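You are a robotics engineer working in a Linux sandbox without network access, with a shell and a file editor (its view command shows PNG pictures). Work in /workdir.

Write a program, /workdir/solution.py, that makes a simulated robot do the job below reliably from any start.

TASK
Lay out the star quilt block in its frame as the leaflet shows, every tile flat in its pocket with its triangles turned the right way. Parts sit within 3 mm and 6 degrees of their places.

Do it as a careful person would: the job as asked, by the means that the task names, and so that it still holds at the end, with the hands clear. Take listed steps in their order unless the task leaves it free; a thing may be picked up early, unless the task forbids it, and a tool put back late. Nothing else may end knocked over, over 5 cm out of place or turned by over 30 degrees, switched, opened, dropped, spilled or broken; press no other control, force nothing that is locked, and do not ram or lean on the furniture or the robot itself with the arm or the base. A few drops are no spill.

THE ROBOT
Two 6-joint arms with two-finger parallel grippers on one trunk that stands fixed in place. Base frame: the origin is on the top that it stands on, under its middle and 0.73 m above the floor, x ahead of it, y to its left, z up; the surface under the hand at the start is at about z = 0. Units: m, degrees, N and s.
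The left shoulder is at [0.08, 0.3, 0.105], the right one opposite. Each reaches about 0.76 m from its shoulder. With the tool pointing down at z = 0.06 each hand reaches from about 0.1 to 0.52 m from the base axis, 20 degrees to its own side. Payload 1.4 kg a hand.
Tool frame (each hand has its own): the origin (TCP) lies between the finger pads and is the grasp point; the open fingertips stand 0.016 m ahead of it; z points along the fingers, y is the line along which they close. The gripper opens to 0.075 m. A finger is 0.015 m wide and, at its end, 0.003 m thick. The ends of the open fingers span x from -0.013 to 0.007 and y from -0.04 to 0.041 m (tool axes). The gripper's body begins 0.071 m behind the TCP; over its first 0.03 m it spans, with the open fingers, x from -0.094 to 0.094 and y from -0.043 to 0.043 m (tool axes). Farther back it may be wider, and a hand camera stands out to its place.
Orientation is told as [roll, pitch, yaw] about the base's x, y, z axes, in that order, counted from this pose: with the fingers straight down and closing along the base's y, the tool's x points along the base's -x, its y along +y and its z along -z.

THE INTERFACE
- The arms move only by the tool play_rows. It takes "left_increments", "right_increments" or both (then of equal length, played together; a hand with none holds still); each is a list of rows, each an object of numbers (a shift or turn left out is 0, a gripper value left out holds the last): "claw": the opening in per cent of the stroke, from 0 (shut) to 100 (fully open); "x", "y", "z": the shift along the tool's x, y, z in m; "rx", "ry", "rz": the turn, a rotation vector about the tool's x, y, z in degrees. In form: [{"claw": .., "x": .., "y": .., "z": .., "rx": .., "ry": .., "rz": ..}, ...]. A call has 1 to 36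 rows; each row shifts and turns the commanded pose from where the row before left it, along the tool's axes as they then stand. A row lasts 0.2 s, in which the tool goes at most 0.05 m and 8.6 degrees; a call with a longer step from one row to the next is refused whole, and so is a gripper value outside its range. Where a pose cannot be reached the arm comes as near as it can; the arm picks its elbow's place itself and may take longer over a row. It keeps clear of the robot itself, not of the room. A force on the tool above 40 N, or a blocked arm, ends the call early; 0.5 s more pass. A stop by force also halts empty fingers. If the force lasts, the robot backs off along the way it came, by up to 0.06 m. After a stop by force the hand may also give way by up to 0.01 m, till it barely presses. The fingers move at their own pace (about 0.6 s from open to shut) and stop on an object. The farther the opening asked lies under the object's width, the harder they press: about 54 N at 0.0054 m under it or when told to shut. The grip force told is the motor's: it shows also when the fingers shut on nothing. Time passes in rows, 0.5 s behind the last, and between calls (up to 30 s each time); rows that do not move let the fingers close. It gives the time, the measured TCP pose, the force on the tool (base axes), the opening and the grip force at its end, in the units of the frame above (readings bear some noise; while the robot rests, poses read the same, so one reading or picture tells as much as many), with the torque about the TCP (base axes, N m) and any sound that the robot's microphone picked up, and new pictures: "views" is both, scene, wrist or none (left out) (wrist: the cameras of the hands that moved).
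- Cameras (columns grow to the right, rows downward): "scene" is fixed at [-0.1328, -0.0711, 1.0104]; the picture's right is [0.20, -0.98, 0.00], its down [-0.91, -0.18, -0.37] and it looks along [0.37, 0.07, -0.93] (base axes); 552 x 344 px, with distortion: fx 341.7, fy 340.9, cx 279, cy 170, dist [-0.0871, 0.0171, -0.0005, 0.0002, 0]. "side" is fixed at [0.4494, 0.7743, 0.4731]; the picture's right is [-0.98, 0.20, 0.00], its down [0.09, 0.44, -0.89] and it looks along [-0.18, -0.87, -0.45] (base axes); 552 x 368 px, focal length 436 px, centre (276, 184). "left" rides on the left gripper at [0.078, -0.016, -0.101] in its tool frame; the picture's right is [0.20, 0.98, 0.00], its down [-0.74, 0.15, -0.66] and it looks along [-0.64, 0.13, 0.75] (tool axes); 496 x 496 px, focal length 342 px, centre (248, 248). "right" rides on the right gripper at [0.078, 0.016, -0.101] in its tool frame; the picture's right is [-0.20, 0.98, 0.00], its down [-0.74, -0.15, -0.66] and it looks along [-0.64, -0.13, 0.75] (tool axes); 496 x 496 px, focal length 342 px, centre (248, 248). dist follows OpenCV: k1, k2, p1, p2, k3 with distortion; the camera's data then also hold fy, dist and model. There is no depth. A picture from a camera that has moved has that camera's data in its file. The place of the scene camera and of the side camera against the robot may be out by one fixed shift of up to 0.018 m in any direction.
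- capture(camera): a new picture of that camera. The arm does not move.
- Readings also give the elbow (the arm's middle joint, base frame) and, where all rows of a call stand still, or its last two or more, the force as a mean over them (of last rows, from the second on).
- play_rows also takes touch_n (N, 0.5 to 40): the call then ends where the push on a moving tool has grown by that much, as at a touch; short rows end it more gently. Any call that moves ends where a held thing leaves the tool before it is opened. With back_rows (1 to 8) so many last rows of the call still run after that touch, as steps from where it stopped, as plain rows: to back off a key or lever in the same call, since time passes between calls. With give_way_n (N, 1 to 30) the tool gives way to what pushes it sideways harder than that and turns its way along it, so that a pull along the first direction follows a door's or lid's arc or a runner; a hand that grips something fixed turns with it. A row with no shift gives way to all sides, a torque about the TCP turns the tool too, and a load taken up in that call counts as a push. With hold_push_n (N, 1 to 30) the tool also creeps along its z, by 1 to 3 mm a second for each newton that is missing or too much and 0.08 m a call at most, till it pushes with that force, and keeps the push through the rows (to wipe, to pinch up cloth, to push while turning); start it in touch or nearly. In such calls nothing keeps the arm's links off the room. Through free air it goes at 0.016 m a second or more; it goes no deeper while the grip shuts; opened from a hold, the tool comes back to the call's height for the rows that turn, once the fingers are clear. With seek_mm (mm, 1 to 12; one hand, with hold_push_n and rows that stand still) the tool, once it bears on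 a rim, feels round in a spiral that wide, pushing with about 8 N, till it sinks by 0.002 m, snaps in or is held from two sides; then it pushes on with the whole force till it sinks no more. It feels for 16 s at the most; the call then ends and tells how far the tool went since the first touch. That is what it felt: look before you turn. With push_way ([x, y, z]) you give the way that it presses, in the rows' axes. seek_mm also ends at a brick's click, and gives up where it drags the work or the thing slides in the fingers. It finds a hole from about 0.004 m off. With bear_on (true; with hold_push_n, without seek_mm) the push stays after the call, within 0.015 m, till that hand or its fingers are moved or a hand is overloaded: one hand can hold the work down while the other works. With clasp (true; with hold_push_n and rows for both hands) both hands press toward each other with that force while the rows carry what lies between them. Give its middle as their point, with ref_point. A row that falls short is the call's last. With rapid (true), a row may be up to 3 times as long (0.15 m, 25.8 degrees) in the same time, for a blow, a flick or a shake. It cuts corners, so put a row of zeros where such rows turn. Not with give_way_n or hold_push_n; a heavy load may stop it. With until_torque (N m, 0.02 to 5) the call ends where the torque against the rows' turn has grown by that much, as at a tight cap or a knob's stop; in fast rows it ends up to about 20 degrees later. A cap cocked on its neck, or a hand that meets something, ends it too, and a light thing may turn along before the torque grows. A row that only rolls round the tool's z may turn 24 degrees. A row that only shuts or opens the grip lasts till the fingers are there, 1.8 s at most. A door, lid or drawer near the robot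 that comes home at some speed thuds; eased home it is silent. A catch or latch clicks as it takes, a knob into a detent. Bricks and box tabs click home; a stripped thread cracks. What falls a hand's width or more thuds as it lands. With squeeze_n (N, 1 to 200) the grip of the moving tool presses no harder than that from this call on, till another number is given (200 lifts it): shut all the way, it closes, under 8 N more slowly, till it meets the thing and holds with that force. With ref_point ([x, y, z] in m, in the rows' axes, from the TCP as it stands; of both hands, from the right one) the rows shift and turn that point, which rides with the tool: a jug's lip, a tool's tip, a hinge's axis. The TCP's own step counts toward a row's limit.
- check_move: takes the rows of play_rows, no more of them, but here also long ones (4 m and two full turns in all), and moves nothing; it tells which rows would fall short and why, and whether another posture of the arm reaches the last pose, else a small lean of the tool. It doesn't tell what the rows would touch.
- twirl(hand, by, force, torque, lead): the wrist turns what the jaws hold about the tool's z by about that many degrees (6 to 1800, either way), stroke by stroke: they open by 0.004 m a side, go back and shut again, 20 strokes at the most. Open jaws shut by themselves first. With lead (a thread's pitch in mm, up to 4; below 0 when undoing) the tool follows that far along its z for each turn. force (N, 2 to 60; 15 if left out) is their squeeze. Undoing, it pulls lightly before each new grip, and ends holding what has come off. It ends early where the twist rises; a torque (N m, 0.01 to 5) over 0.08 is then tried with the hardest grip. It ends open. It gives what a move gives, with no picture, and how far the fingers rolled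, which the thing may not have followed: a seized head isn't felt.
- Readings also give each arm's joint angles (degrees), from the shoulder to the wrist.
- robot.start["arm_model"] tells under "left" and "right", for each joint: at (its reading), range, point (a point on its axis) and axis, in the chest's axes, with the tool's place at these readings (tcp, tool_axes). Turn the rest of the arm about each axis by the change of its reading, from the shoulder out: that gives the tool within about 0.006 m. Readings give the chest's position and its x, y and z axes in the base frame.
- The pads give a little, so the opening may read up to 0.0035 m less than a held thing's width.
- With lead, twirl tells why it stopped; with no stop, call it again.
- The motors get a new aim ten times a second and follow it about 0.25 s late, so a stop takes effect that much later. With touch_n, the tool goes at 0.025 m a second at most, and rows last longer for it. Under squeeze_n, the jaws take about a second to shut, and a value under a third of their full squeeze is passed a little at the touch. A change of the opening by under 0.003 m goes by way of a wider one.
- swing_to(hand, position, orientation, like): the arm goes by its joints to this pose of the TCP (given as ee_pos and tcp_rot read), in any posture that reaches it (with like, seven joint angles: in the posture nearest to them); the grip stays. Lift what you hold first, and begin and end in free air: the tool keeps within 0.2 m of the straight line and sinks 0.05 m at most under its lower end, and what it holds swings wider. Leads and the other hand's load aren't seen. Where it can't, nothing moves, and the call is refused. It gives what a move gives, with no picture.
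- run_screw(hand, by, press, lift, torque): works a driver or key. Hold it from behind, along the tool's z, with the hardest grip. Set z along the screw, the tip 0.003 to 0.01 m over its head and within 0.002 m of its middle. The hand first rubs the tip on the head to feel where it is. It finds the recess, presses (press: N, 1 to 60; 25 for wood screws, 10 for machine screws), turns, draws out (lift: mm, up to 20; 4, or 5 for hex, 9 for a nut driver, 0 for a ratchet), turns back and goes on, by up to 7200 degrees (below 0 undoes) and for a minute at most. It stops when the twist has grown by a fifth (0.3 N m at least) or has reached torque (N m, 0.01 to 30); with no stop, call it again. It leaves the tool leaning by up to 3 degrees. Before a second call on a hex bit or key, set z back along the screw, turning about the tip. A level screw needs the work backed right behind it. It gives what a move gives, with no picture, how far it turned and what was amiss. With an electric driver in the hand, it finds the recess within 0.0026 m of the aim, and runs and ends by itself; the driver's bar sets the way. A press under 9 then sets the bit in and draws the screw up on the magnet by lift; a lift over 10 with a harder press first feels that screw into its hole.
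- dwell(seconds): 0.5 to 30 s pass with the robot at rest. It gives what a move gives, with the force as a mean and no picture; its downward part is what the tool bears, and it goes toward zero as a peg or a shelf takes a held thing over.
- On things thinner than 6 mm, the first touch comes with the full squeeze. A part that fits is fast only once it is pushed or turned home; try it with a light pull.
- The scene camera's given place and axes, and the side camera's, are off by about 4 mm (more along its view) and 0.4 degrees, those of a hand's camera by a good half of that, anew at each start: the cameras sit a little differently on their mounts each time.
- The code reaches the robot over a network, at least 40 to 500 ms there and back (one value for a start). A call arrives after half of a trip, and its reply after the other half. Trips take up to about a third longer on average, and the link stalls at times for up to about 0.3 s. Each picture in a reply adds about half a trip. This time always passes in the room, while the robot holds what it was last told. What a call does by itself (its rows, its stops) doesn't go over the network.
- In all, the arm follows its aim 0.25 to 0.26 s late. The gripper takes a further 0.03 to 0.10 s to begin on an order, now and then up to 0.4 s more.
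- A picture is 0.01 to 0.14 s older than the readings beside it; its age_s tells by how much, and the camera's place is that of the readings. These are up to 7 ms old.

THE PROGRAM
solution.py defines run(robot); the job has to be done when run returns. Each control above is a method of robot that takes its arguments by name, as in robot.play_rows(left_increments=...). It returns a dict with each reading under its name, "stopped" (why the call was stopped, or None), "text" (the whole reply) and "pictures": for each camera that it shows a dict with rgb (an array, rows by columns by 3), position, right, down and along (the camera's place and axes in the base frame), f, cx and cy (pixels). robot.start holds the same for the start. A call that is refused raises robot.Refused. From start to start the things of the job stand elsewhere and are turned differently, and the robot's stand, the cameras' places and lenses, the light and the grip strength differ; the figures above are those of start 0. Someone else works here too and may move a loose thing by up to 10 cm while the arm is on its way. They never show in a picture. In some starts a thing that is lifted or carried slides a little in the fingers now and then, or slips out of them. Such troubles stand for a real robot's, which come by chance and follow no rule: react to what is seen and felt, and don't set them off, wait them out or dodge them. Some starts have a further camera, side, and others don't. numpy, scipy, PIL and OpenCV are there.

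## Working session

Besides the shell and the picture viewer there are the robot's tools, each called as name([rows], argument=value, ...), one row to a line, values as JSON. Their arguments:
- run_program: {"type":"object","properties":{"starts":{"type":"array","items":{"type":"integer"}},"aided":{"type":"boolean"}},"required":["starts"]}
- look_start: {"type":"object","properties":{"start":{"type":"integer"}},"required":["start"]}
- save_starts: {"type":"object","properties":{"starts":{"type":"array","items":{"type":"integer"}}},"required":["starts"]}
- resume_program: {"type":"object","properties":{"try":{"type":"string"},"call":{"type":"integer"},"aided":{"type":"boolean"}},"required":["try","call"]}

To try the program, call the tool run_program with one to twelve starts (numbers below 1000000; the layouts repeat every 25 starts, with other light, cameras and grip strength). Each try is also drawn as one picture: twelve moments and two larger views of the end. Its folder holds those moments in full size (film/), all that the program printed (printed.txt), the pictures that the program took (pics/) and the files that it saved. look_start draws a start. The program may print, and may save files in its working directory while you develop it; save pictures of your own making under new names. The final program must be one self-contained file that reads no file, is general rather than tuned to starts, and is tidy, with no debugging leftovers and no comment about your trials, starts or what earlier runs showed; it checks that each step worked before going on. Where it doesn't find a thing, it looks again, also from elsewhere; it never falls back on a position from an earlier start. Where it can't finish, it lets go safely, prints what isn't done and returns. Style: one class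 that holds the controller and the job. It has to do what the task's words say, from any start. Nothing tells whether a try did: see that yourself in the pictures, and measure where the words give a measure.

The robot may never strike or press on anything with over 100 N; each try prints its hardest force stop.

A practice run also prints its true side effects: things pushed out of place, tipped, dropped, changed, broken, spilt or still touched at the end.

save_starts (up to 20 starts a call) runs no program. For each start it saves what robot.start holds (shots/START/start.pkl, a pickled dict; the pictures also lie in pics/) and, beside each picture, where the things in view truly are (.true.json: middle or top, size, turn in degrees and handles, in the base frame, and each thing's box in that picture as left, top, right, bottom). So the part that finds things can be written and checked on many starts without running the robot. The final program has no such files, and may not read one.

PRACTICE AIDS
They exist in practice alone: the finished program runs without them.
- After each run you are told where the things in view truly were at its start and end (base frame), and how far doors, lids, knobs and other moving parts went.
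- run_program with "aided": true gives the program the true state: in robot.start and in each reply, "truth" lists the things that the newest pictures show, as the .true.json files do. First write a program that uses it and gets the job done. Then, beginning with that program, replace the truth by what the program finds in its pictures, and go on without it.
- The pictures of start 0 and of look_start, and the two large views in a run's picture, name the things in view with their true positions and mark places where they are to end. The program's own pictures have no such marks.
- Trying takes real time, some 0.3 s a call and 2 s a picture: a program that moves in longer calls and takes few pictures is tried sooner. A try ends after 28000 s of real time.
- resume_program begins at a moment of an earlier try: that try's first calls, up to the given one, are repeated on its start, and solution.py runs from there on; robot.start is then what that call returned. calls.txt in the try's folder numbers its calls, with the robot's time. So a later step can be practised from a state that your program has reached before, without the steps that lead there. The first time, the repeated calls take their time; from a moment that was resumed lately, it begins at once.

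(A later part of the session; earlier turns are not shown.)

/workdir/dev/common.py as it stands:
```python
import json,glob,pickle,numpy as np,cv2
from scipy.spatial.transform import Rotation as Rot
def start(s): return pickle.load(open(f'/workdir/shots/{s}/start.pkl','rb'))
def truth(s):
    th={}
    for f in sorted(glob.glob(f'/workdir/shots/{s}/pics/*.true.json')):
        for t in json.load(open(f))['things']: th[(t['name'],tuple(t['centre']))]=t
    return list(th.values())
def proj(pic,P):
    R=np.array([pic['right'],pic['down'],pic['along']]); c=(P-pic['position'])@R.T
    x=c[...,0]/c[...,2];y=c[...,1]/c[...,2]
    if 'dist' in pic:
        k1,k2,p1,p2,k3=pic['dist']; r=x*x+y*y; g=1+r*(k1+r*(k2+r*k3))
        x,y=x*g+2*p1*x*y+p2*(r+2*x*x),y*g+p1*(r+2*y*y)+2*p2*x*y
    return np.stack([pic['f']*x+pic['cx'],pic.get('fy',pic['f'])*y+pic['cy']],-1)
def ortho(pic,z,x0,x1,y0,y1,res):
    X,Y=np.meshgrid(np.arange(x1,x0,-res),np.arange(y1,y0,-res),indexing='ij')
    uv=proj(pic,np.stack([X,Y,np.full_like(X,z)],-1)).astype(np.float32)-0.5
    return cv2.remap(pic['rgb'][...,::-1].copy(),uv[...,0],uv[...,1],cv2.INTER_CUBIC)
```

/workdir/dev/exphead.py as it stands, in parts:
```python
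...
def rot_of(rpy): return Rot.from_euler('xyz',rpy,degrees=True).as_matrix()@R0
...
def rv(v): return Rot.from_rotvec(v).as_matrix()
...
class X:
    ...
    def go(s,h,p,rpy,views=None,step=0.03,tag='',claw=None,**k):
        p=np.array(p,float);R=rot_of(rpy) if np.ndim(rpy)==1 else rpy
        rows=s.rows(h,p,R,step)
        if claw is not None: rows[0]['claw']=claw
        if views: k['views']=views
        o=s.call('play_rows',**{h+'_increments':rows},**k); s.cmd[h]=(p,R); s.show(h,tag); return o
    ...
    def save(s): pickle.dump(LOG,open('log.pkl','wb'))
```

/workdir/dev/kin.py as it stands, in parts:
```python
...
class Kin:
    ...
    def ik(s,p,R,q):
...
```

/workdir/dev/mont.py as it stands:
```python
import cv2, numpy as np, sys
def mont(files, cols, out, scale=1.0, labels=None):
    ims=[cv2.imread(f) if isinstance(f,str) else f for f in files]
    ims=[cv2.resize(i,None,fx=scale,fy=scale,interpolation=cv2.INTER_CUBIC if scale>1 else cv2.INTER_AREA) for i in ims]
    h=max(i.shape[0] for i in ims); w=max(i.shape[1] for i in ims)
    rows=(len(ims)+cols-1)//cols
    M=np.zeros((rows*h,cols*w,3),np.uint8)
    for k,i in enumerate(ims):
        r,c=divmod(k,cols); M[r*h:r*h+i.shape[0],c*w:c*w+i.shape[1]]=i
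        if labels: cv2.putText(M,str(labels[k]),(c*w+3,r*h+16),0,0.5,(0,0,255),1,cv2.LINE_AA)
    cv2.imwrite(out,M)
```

View /workdir/view/a.png

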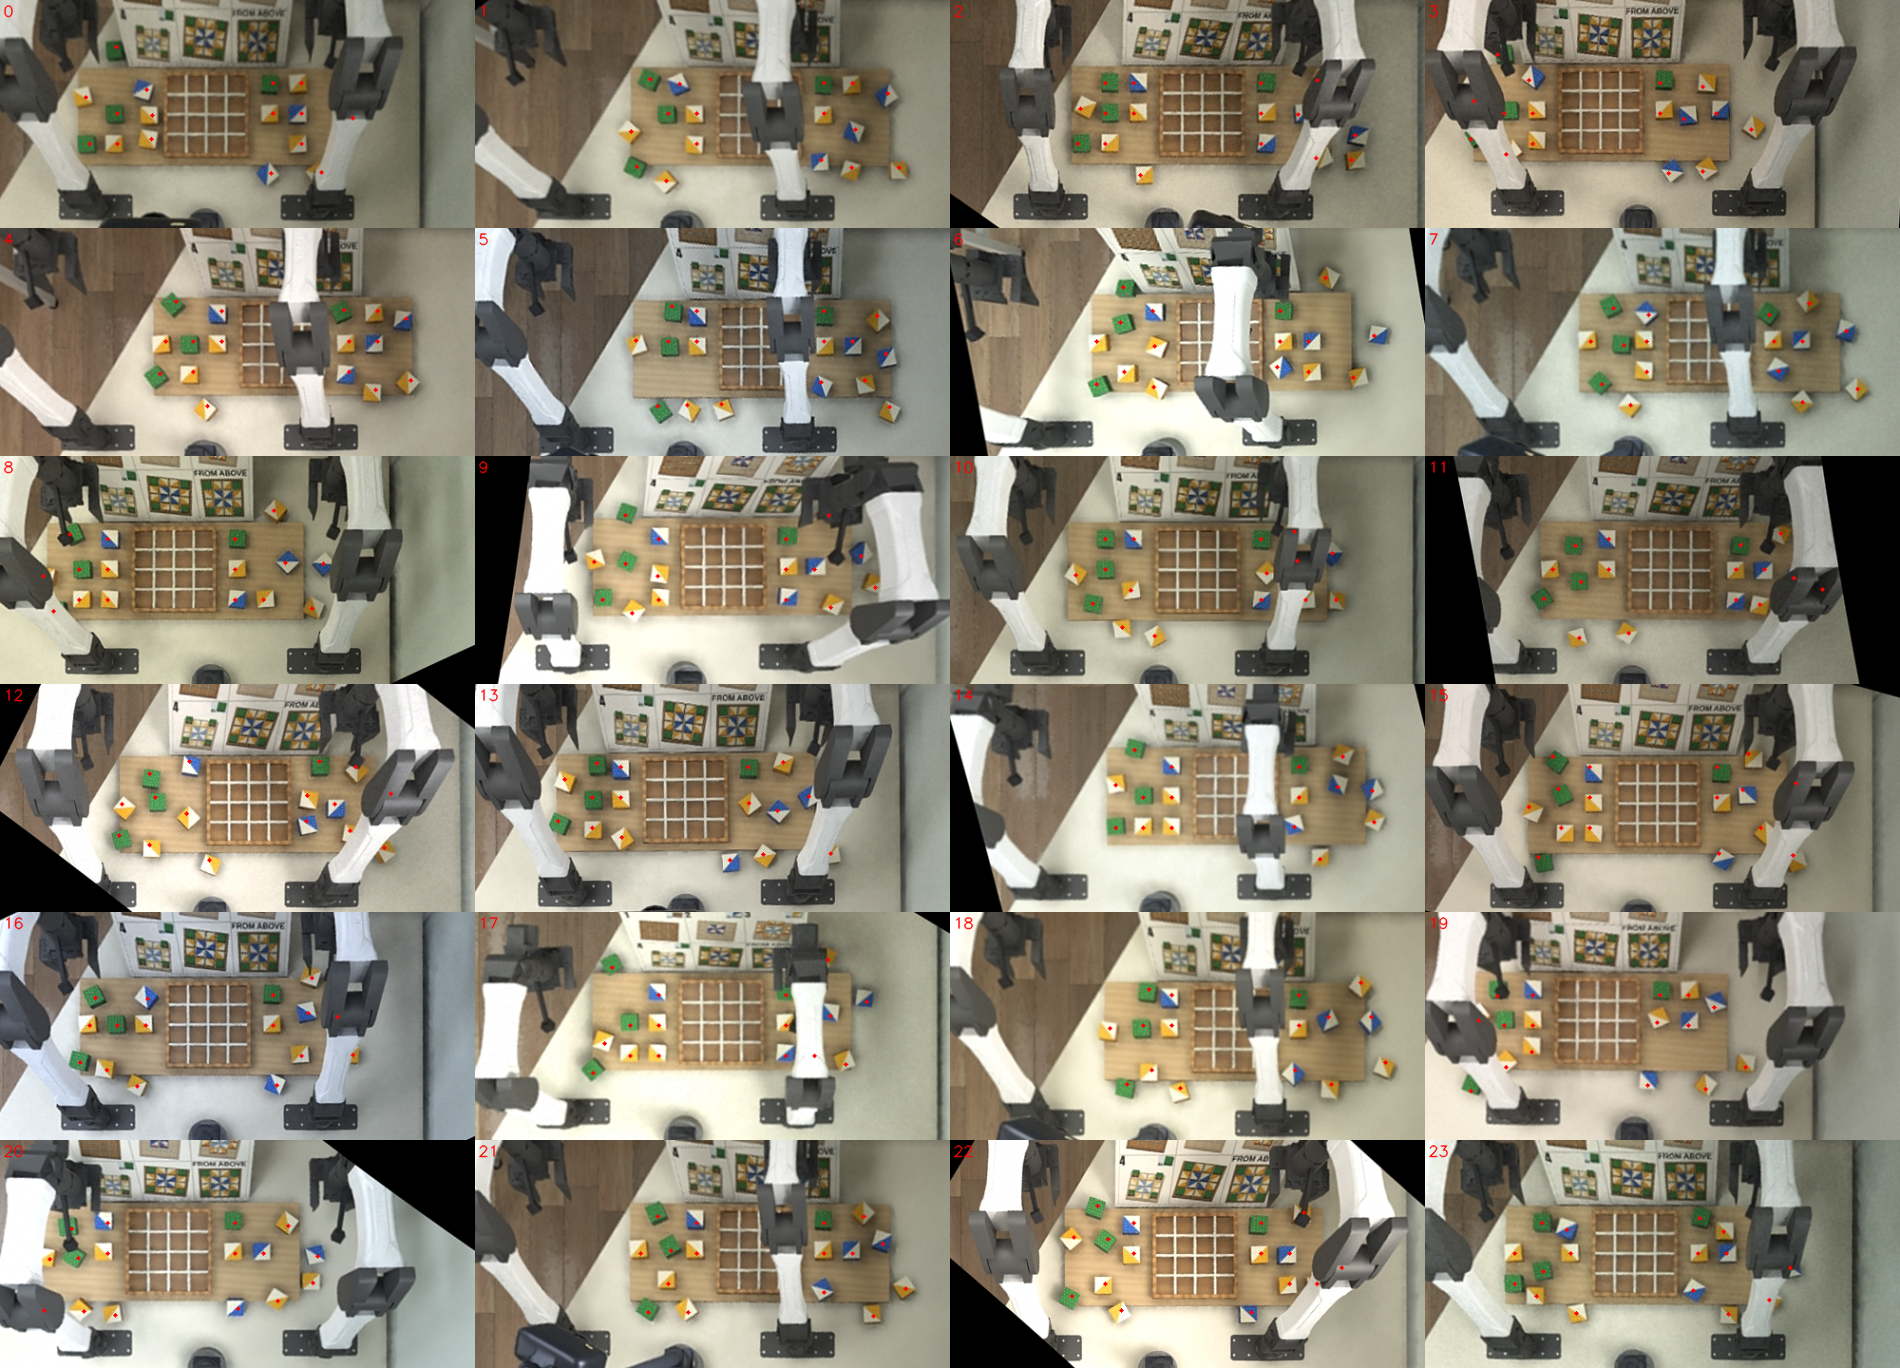

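```bash
cd /workdir; python3 - <<'E'
import sys; sys.path.insert(0,'/workdir/dev')
from common import *
from mont import mont
ims=[];
H=np.zeros((600,800,3),np.uint8)
for s in range(25):
    d=start(s)
    for c in ('left','right'):
        im=d['pictures'][c]['rgb']
        ims.append(im[:330,:,::-1].copy())
        f=cv2.GaussianBlur(im.astype(np.float32),(0,0),1.0)[:200:3,::3].reshape(-1,3)+8
        a=np.log(f[:,0]/f[:,1]); b=np.log(f[:,2]/f[:,1])
        u=np.clip((a*300+450).astype(int),0,799); v=np.clip((200-b*200).astype(int),0,599)
        H[v,u]=np.clip(f[:,::-1]-8,0,255)
for a in np.arange(-1.5,1.1,0.25): cv2.putText(H,'%.2f'%a,(int(a*300+450)-12,595),0,0.35,(255,255,255))
for b in np.arange(-2,1.1,0.25): cv2.putText(H,'%.2f'%b,(0,int(200-b*200)+3),0,0.35,(255,255,255))
cv2.imwrite('view/b.png',cv2.resize(H,None,fx=1.3,fy=1.3,interpolation=0))
mont(ims[:48],6,'view/a.png',0.6,[f'{i//2}' for i in range(50)])
E
```

```text
(no output)
```

View /workdir/view/a.png

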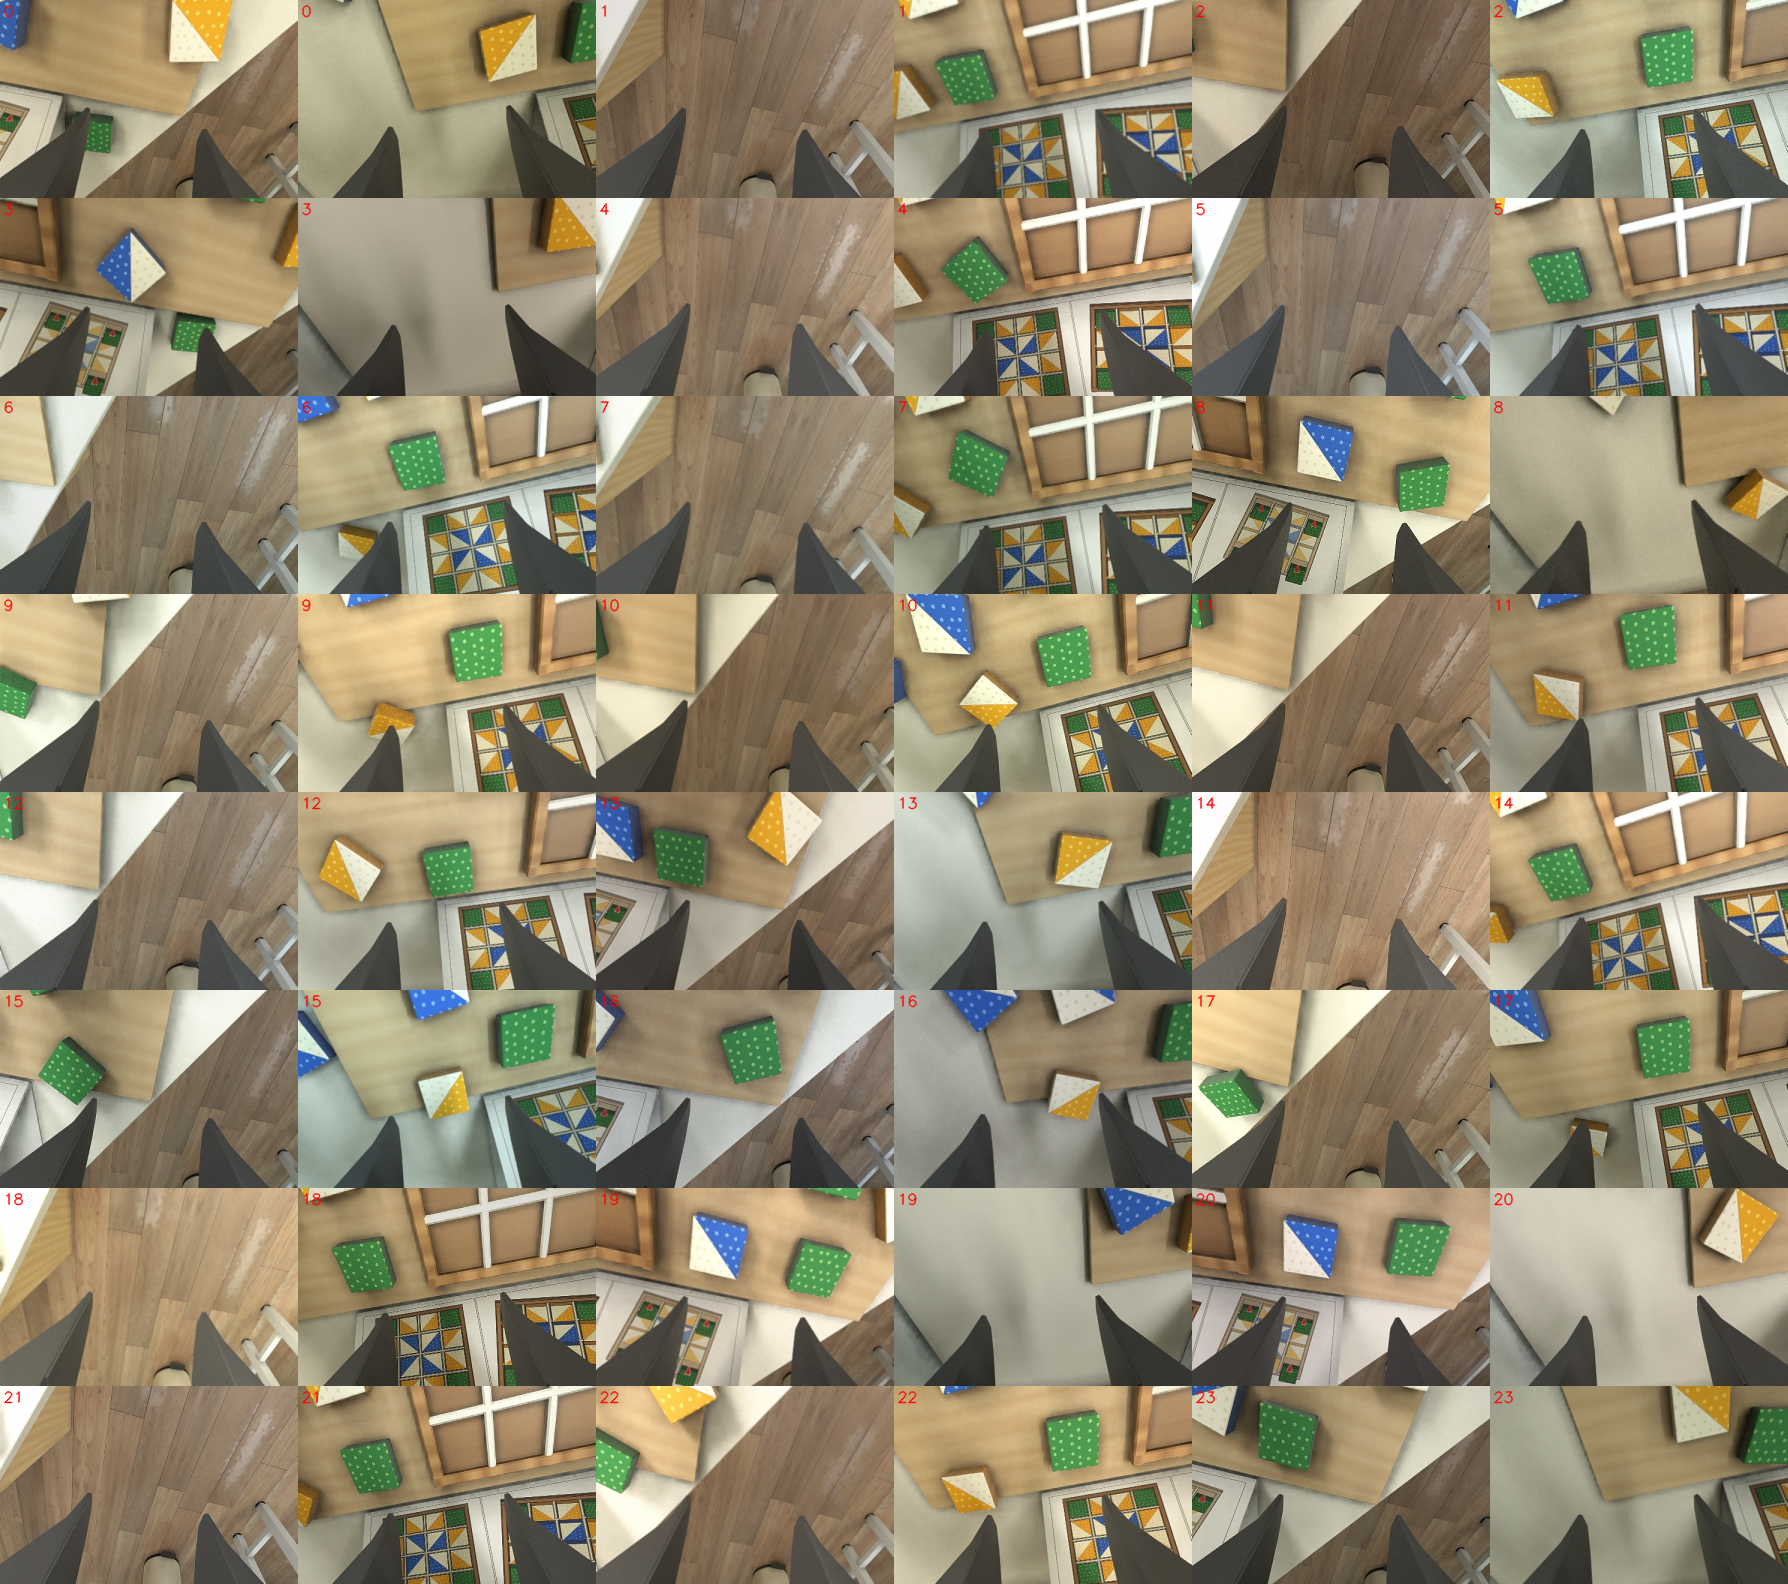

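View /workdir/view/b.png

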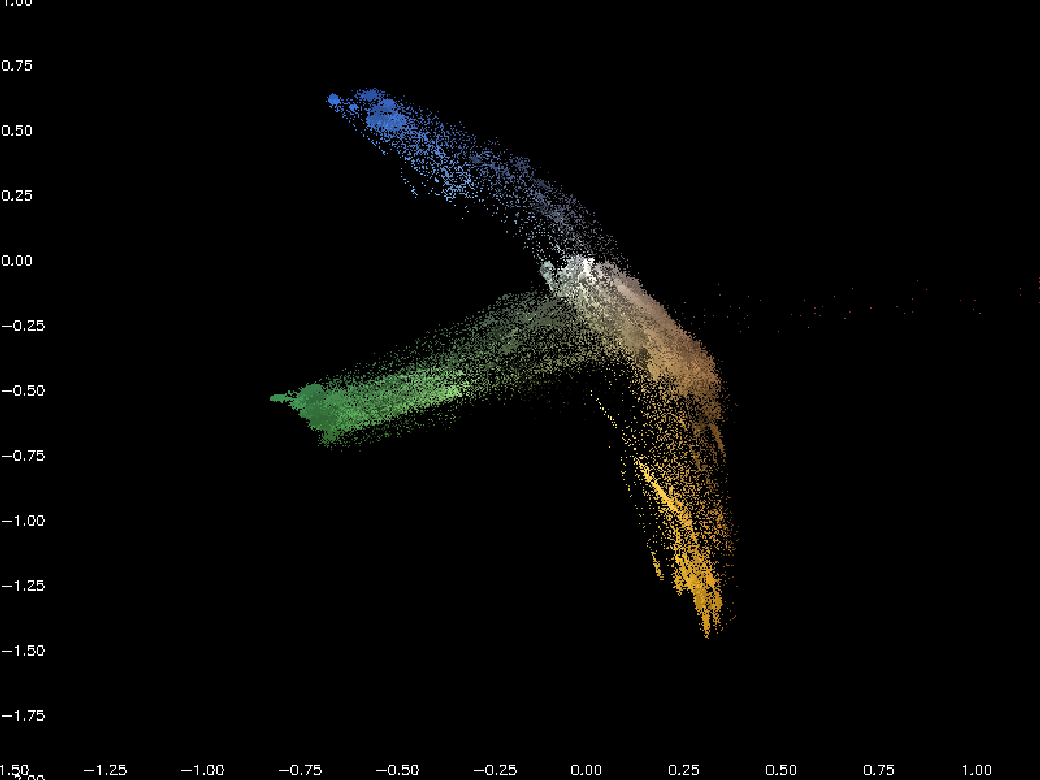

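```bash
cd /workdir; cat > dev/geom.py <<'E'
import sys; sys.path.insert(0,'/workdir/dev')
from common import *
from mont import mont
from scipy.optimize import least_squares
L=pickle.load(open('runs/004_start13/log.pkl','rb'))
pics=[(i,o['pictures']['right']) for i,(n,k,o) in enumerate(L) if 'right' in o.get('pictures',{})]
print([i for i,_ in pics])
def cam(pic,d):
    R=np.array([pic['right'],pic['down'],pic['along']]); 
    R=R@Rot.from_rotvec(d[3:]).as_matrix().T
    return dict(right=R[0],down=R[1],along=R[2],position=pic['position']+d[:3],f=pic['f'],cx=pic['cx'],cy=pic['cy'])
C=np.array([0.302,0,0.014])
def samples(g,cp):
    p,w,wt,h1,H=g; out=[]
    ts=np.concatenate([np.linspace(-0.36,0.36,8)+k for k in (-1.5,-.5,.5,1.5)])*p
    for ax in (0,1):
        for c in (-p,0,p):
            for sg in (-1,1):
                A=np.zeros((len(ts),3));A[:,ax]=c+sg*w;A[:,1-ax]=ts;A[:,2]=h1
                B=A.copy();B[:,ax]=c+sg*wt;B[:,2]=H
                e=(cp-C); sl=lambda Q:sg*(Q[0,ax]-e[ax])/(e[2]-Q[0,2])
                Q=A if sl(A)>sl(B) else B
                n=np.zeros(3);n[ax]=sg; t=np.zeros(3);t[1-ax]=1
                out.append(np.hstack([Q+C,np.tile(n,(len(ts),1)),np.tile(t,(len(ts),1))]))
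    return np.vstack(out)
def measure(pic,d,g,Lr):
    c=cam(pic,d);S=samples(g,c['position']);uv=proj(c,S[:,:3]);t=proj(c,S[:,:3]+1e-4*S[:,6:])-uv;t/=np.linalg.norm(t,axis=1)[:,None]
    n=np.stack([-t[:,1],t[:,0]],1); n*=np.sign(((proj(c,S[:,:3]+1e-4*S[:,3:6])-uv)*n).sum(1))[:,None]
    s=np.arange(-Lr,Lr+.1,.5); B=cv2.GaussianBlur(pic['rgb'][...,2].astype(np.float32),(0,0),0.8)
    X=(uv[:,None]+s[None,:,None]*n[:,None]-0.5).astype(np.float32)
    pr=cv2.remap(B,X[...,0],X[...,1],cv2.INTER_LINEAR,borderMode=cv2.BORDER_REPLICATE)
    gr=-np.gradient(pr,axis=1)*2; k=np.clip(gr.argmax(1),1,len(s)-2); i=np.arange(len(k))
    a,b,e=gr[i,k-1],gr[i,k],gr[i,k+1]; off=s[k]+0.25*np.clip((a-e)/(a-2*b+e-1e-6),-2,2)
    ok=(b>22)&(uv>4).all(1)&(uv<492).all(1)&(uv[:,1]<380)
    return uv+off[:,None]*n,n,ok
def res(pic,d,g,m):
    c=cam(pic,d);uv=proj(c,samples(g,c['position'])[:,:3]); return ((uv-m[0])*m[1]).sum(1)[m[2]]
g=np.array([0.052,0.003,0.0015,0.005,0.007])
use=[p for i,p in pics if i in (5,6,7,58,59,60)]
D=[]
for pic in use:
    best=None
    rs=np.random.RandomState(0)
    for tr in range(12):
        d=np.r_[rs.randn(3)*0.005,rs.randn(3)*0.02]*(tr>0)
        for Lr in (25,15,8,4):
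            m=measure(pic,d,g,Lr); d=least_squares(lambda d:np.r_[res(pic,d,g,m),d[:3]/0.02,d[3:]/0.1],d,loss='cauchy',f_scale=Lr/6,max_nfev=10).x
        sc=(np.abs(res(pic,d,g,m))<1).sum()
        if best is None or sc>best[0]: best=(sc,d)
    D.append(best[1]); print(best[0],(best[1][:3]*1000).round(1),np.degrees(best[1][3:]).round(1))
for it in range(3):
    M=[measure(p,d,g,3) for p,d in zip(use,D)]
    def f(x):
        gg=np.r_[g[0],x[:3],g[4]]
        return np.concatenate([res(p,x[3+6*i:9+6*i],gg,M[i]) for i,p in enumerate(use)])
    r=least_squares(f,np.r_[g[1:4],np.ravel(D)],loss='cauchy',f_scale=0.4,x_scale=0.001); g[1:4]=r.x[:3];D=r.x[3:].reshape(-1,6)
    print(g,np.median(np.abs(r.fun)))
ims=[]
for p,d in zip(use,D):
    print((d[:3]*1000).round(1),np.degrees(d[3:]).round(2))
    c=cam(p,d); c['rgb']=p['rgb']; im=ortho(c,C[2]+g[4],0.17,0.43,-0.2,0.13,0.0005); ims.append(im)
pickle.dump((use,D,g),open('dev/geom.pkl','wb'))
mont(ims,3,'view/a.png',0.9)
E
python3 dev/geom.py
```

```text
[0, 4, 5, 6, 7, 56, 57, 58, 59, 60]
138 [  1.1   0.8 -11.9] [ 0.  -0.7 -0. ]
199 [  0.9   3.4 -10.6] [-1.  -0.5 -0.3]
166 [ -0.9   0.6 -11.8] [-0.4 -0.9  0.1]
204 [ 0.6  1.9 -8.8] [-0.5 -0.2 -0.2]
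89 [ -0.9  -2.9 -10.1] [ 0.6 -0.9  0.3]
77 [  0.    3.7 -11.1] [-0.7 -0.7 -0.2]
[0.052      0.00358213 0.00251807 0.00566236 0.007     ] 0.1400591413100457
[0.052      0.00358279 0.0025527  0.00565993 0.007     ] 0.11646025377140304
[0.052      0.00358186 0.00257049 0.00568677 0.007     ] 0.1205964841597308
[-0.4  2.1 -9.1] [-0.42 -0.8  -0.13]
[-0.   1.1 -9.3] [-0.54 -0.6  -0.26]
[-1.   1.4 -9.4] [-0.69 -0.58  0.13]
[-0.7  1.  -7.8] [-0.43 -0.47 -0.29]
[-0.2  2.  -8.9] [-0.86 -0.44  0.05]
[-0.8  2.1 -8.3] [-0.4  -0.51 -0.04]
```

View /workdir/view/a.png

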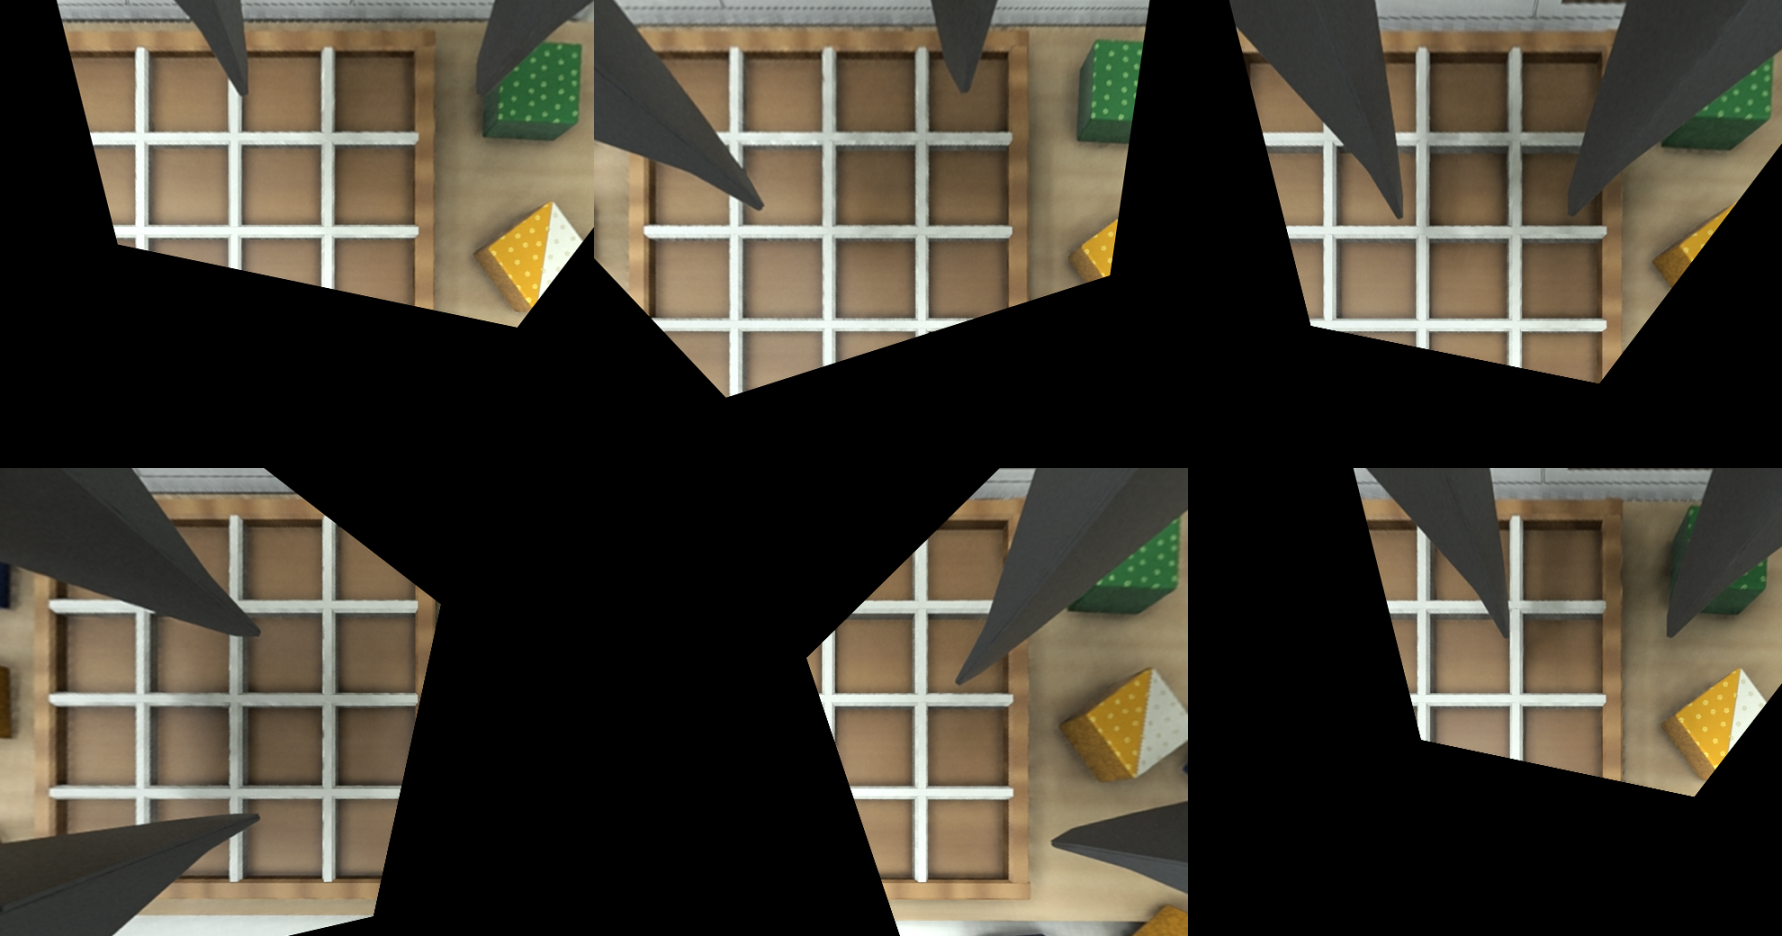

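```bash
cd /workdir; cat dev/exphead.py > solution.py; sed -n '/^class Kin/,/^if __name__/p' dev/kin.py | sed '$d' >> solution.py; cat >> solution.py <<'E'
def run(robot):
    x=X(robot); rs=np.random.RandomState(1)
    g=[t['centre'] for t in robot.start['truth'] if t['name'][:2]=='gr']
    fy=round((min(c[1] for c in g)+0.168)/0.05)*0.05; print('fy',fy)
    try:
        for h,sg in (('right',-1),('left',1)):
            k=Kin(robot.start['arm_model'][h],np.array(robot.start['chest position']))
            x.go(h,[0.30,sg*0.3,0.12],[0,0,0],'wrist')
            n=0; last=np.zeros(2)
            for tr in range(600):
                p=np.array([0.302+rs.uniform(-.08,.08),fy+rs.uniform(-.1,.1),rs.uniform(0.075,0.12)])
                az=np.degrees(np.arctan2(p[1]-sg*0.3,p[0]-0.06)); yaw=az+rs.uniform(-105,105); lean=rs.uniform(0,15)
                ax=np.array([np.sin(np.radians(az)),-np.cos(np.radians(az)),0])
                R=rv(ax*np.radians(lean))@rot_of([0,0,yaw])
                c=p+R[:,0]*0.04
                if abs(c[0]-0.302)>0.085 or abs(c[1]-fy)>0.085: continue
                q0=k.at.copy();q0[0]=-sg*np.radians(az)
                q,ok=k.ik(p,R,q0)
                if not ok or np.degrees(q[3])>84: continue
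                p0,Ra=x.cmd[h]
                w=Rot.from_matrix(Ra.T@R).as_rotvec()
                if np.linalg.norm(w)>2.2: continue
                x.go(h,p,R,'wrist')
                if n%3==0:
                    for d in ([0.004,0,0],[-0.004,0.004,0],[0,-0.004,-0.008]):
                        p=p+d; x.go(h,p,R,'wrist',tag='small')
                n+=1
                if n>=9: break
            x.go(h,[0.28,sg*0.25,0.12],[0,0,0])
            x.go(h,[0.2,sg*0.42,0.12],[0,0,sg*40],'both')
    finally: x.save()
E
```

```text
(no output)
```

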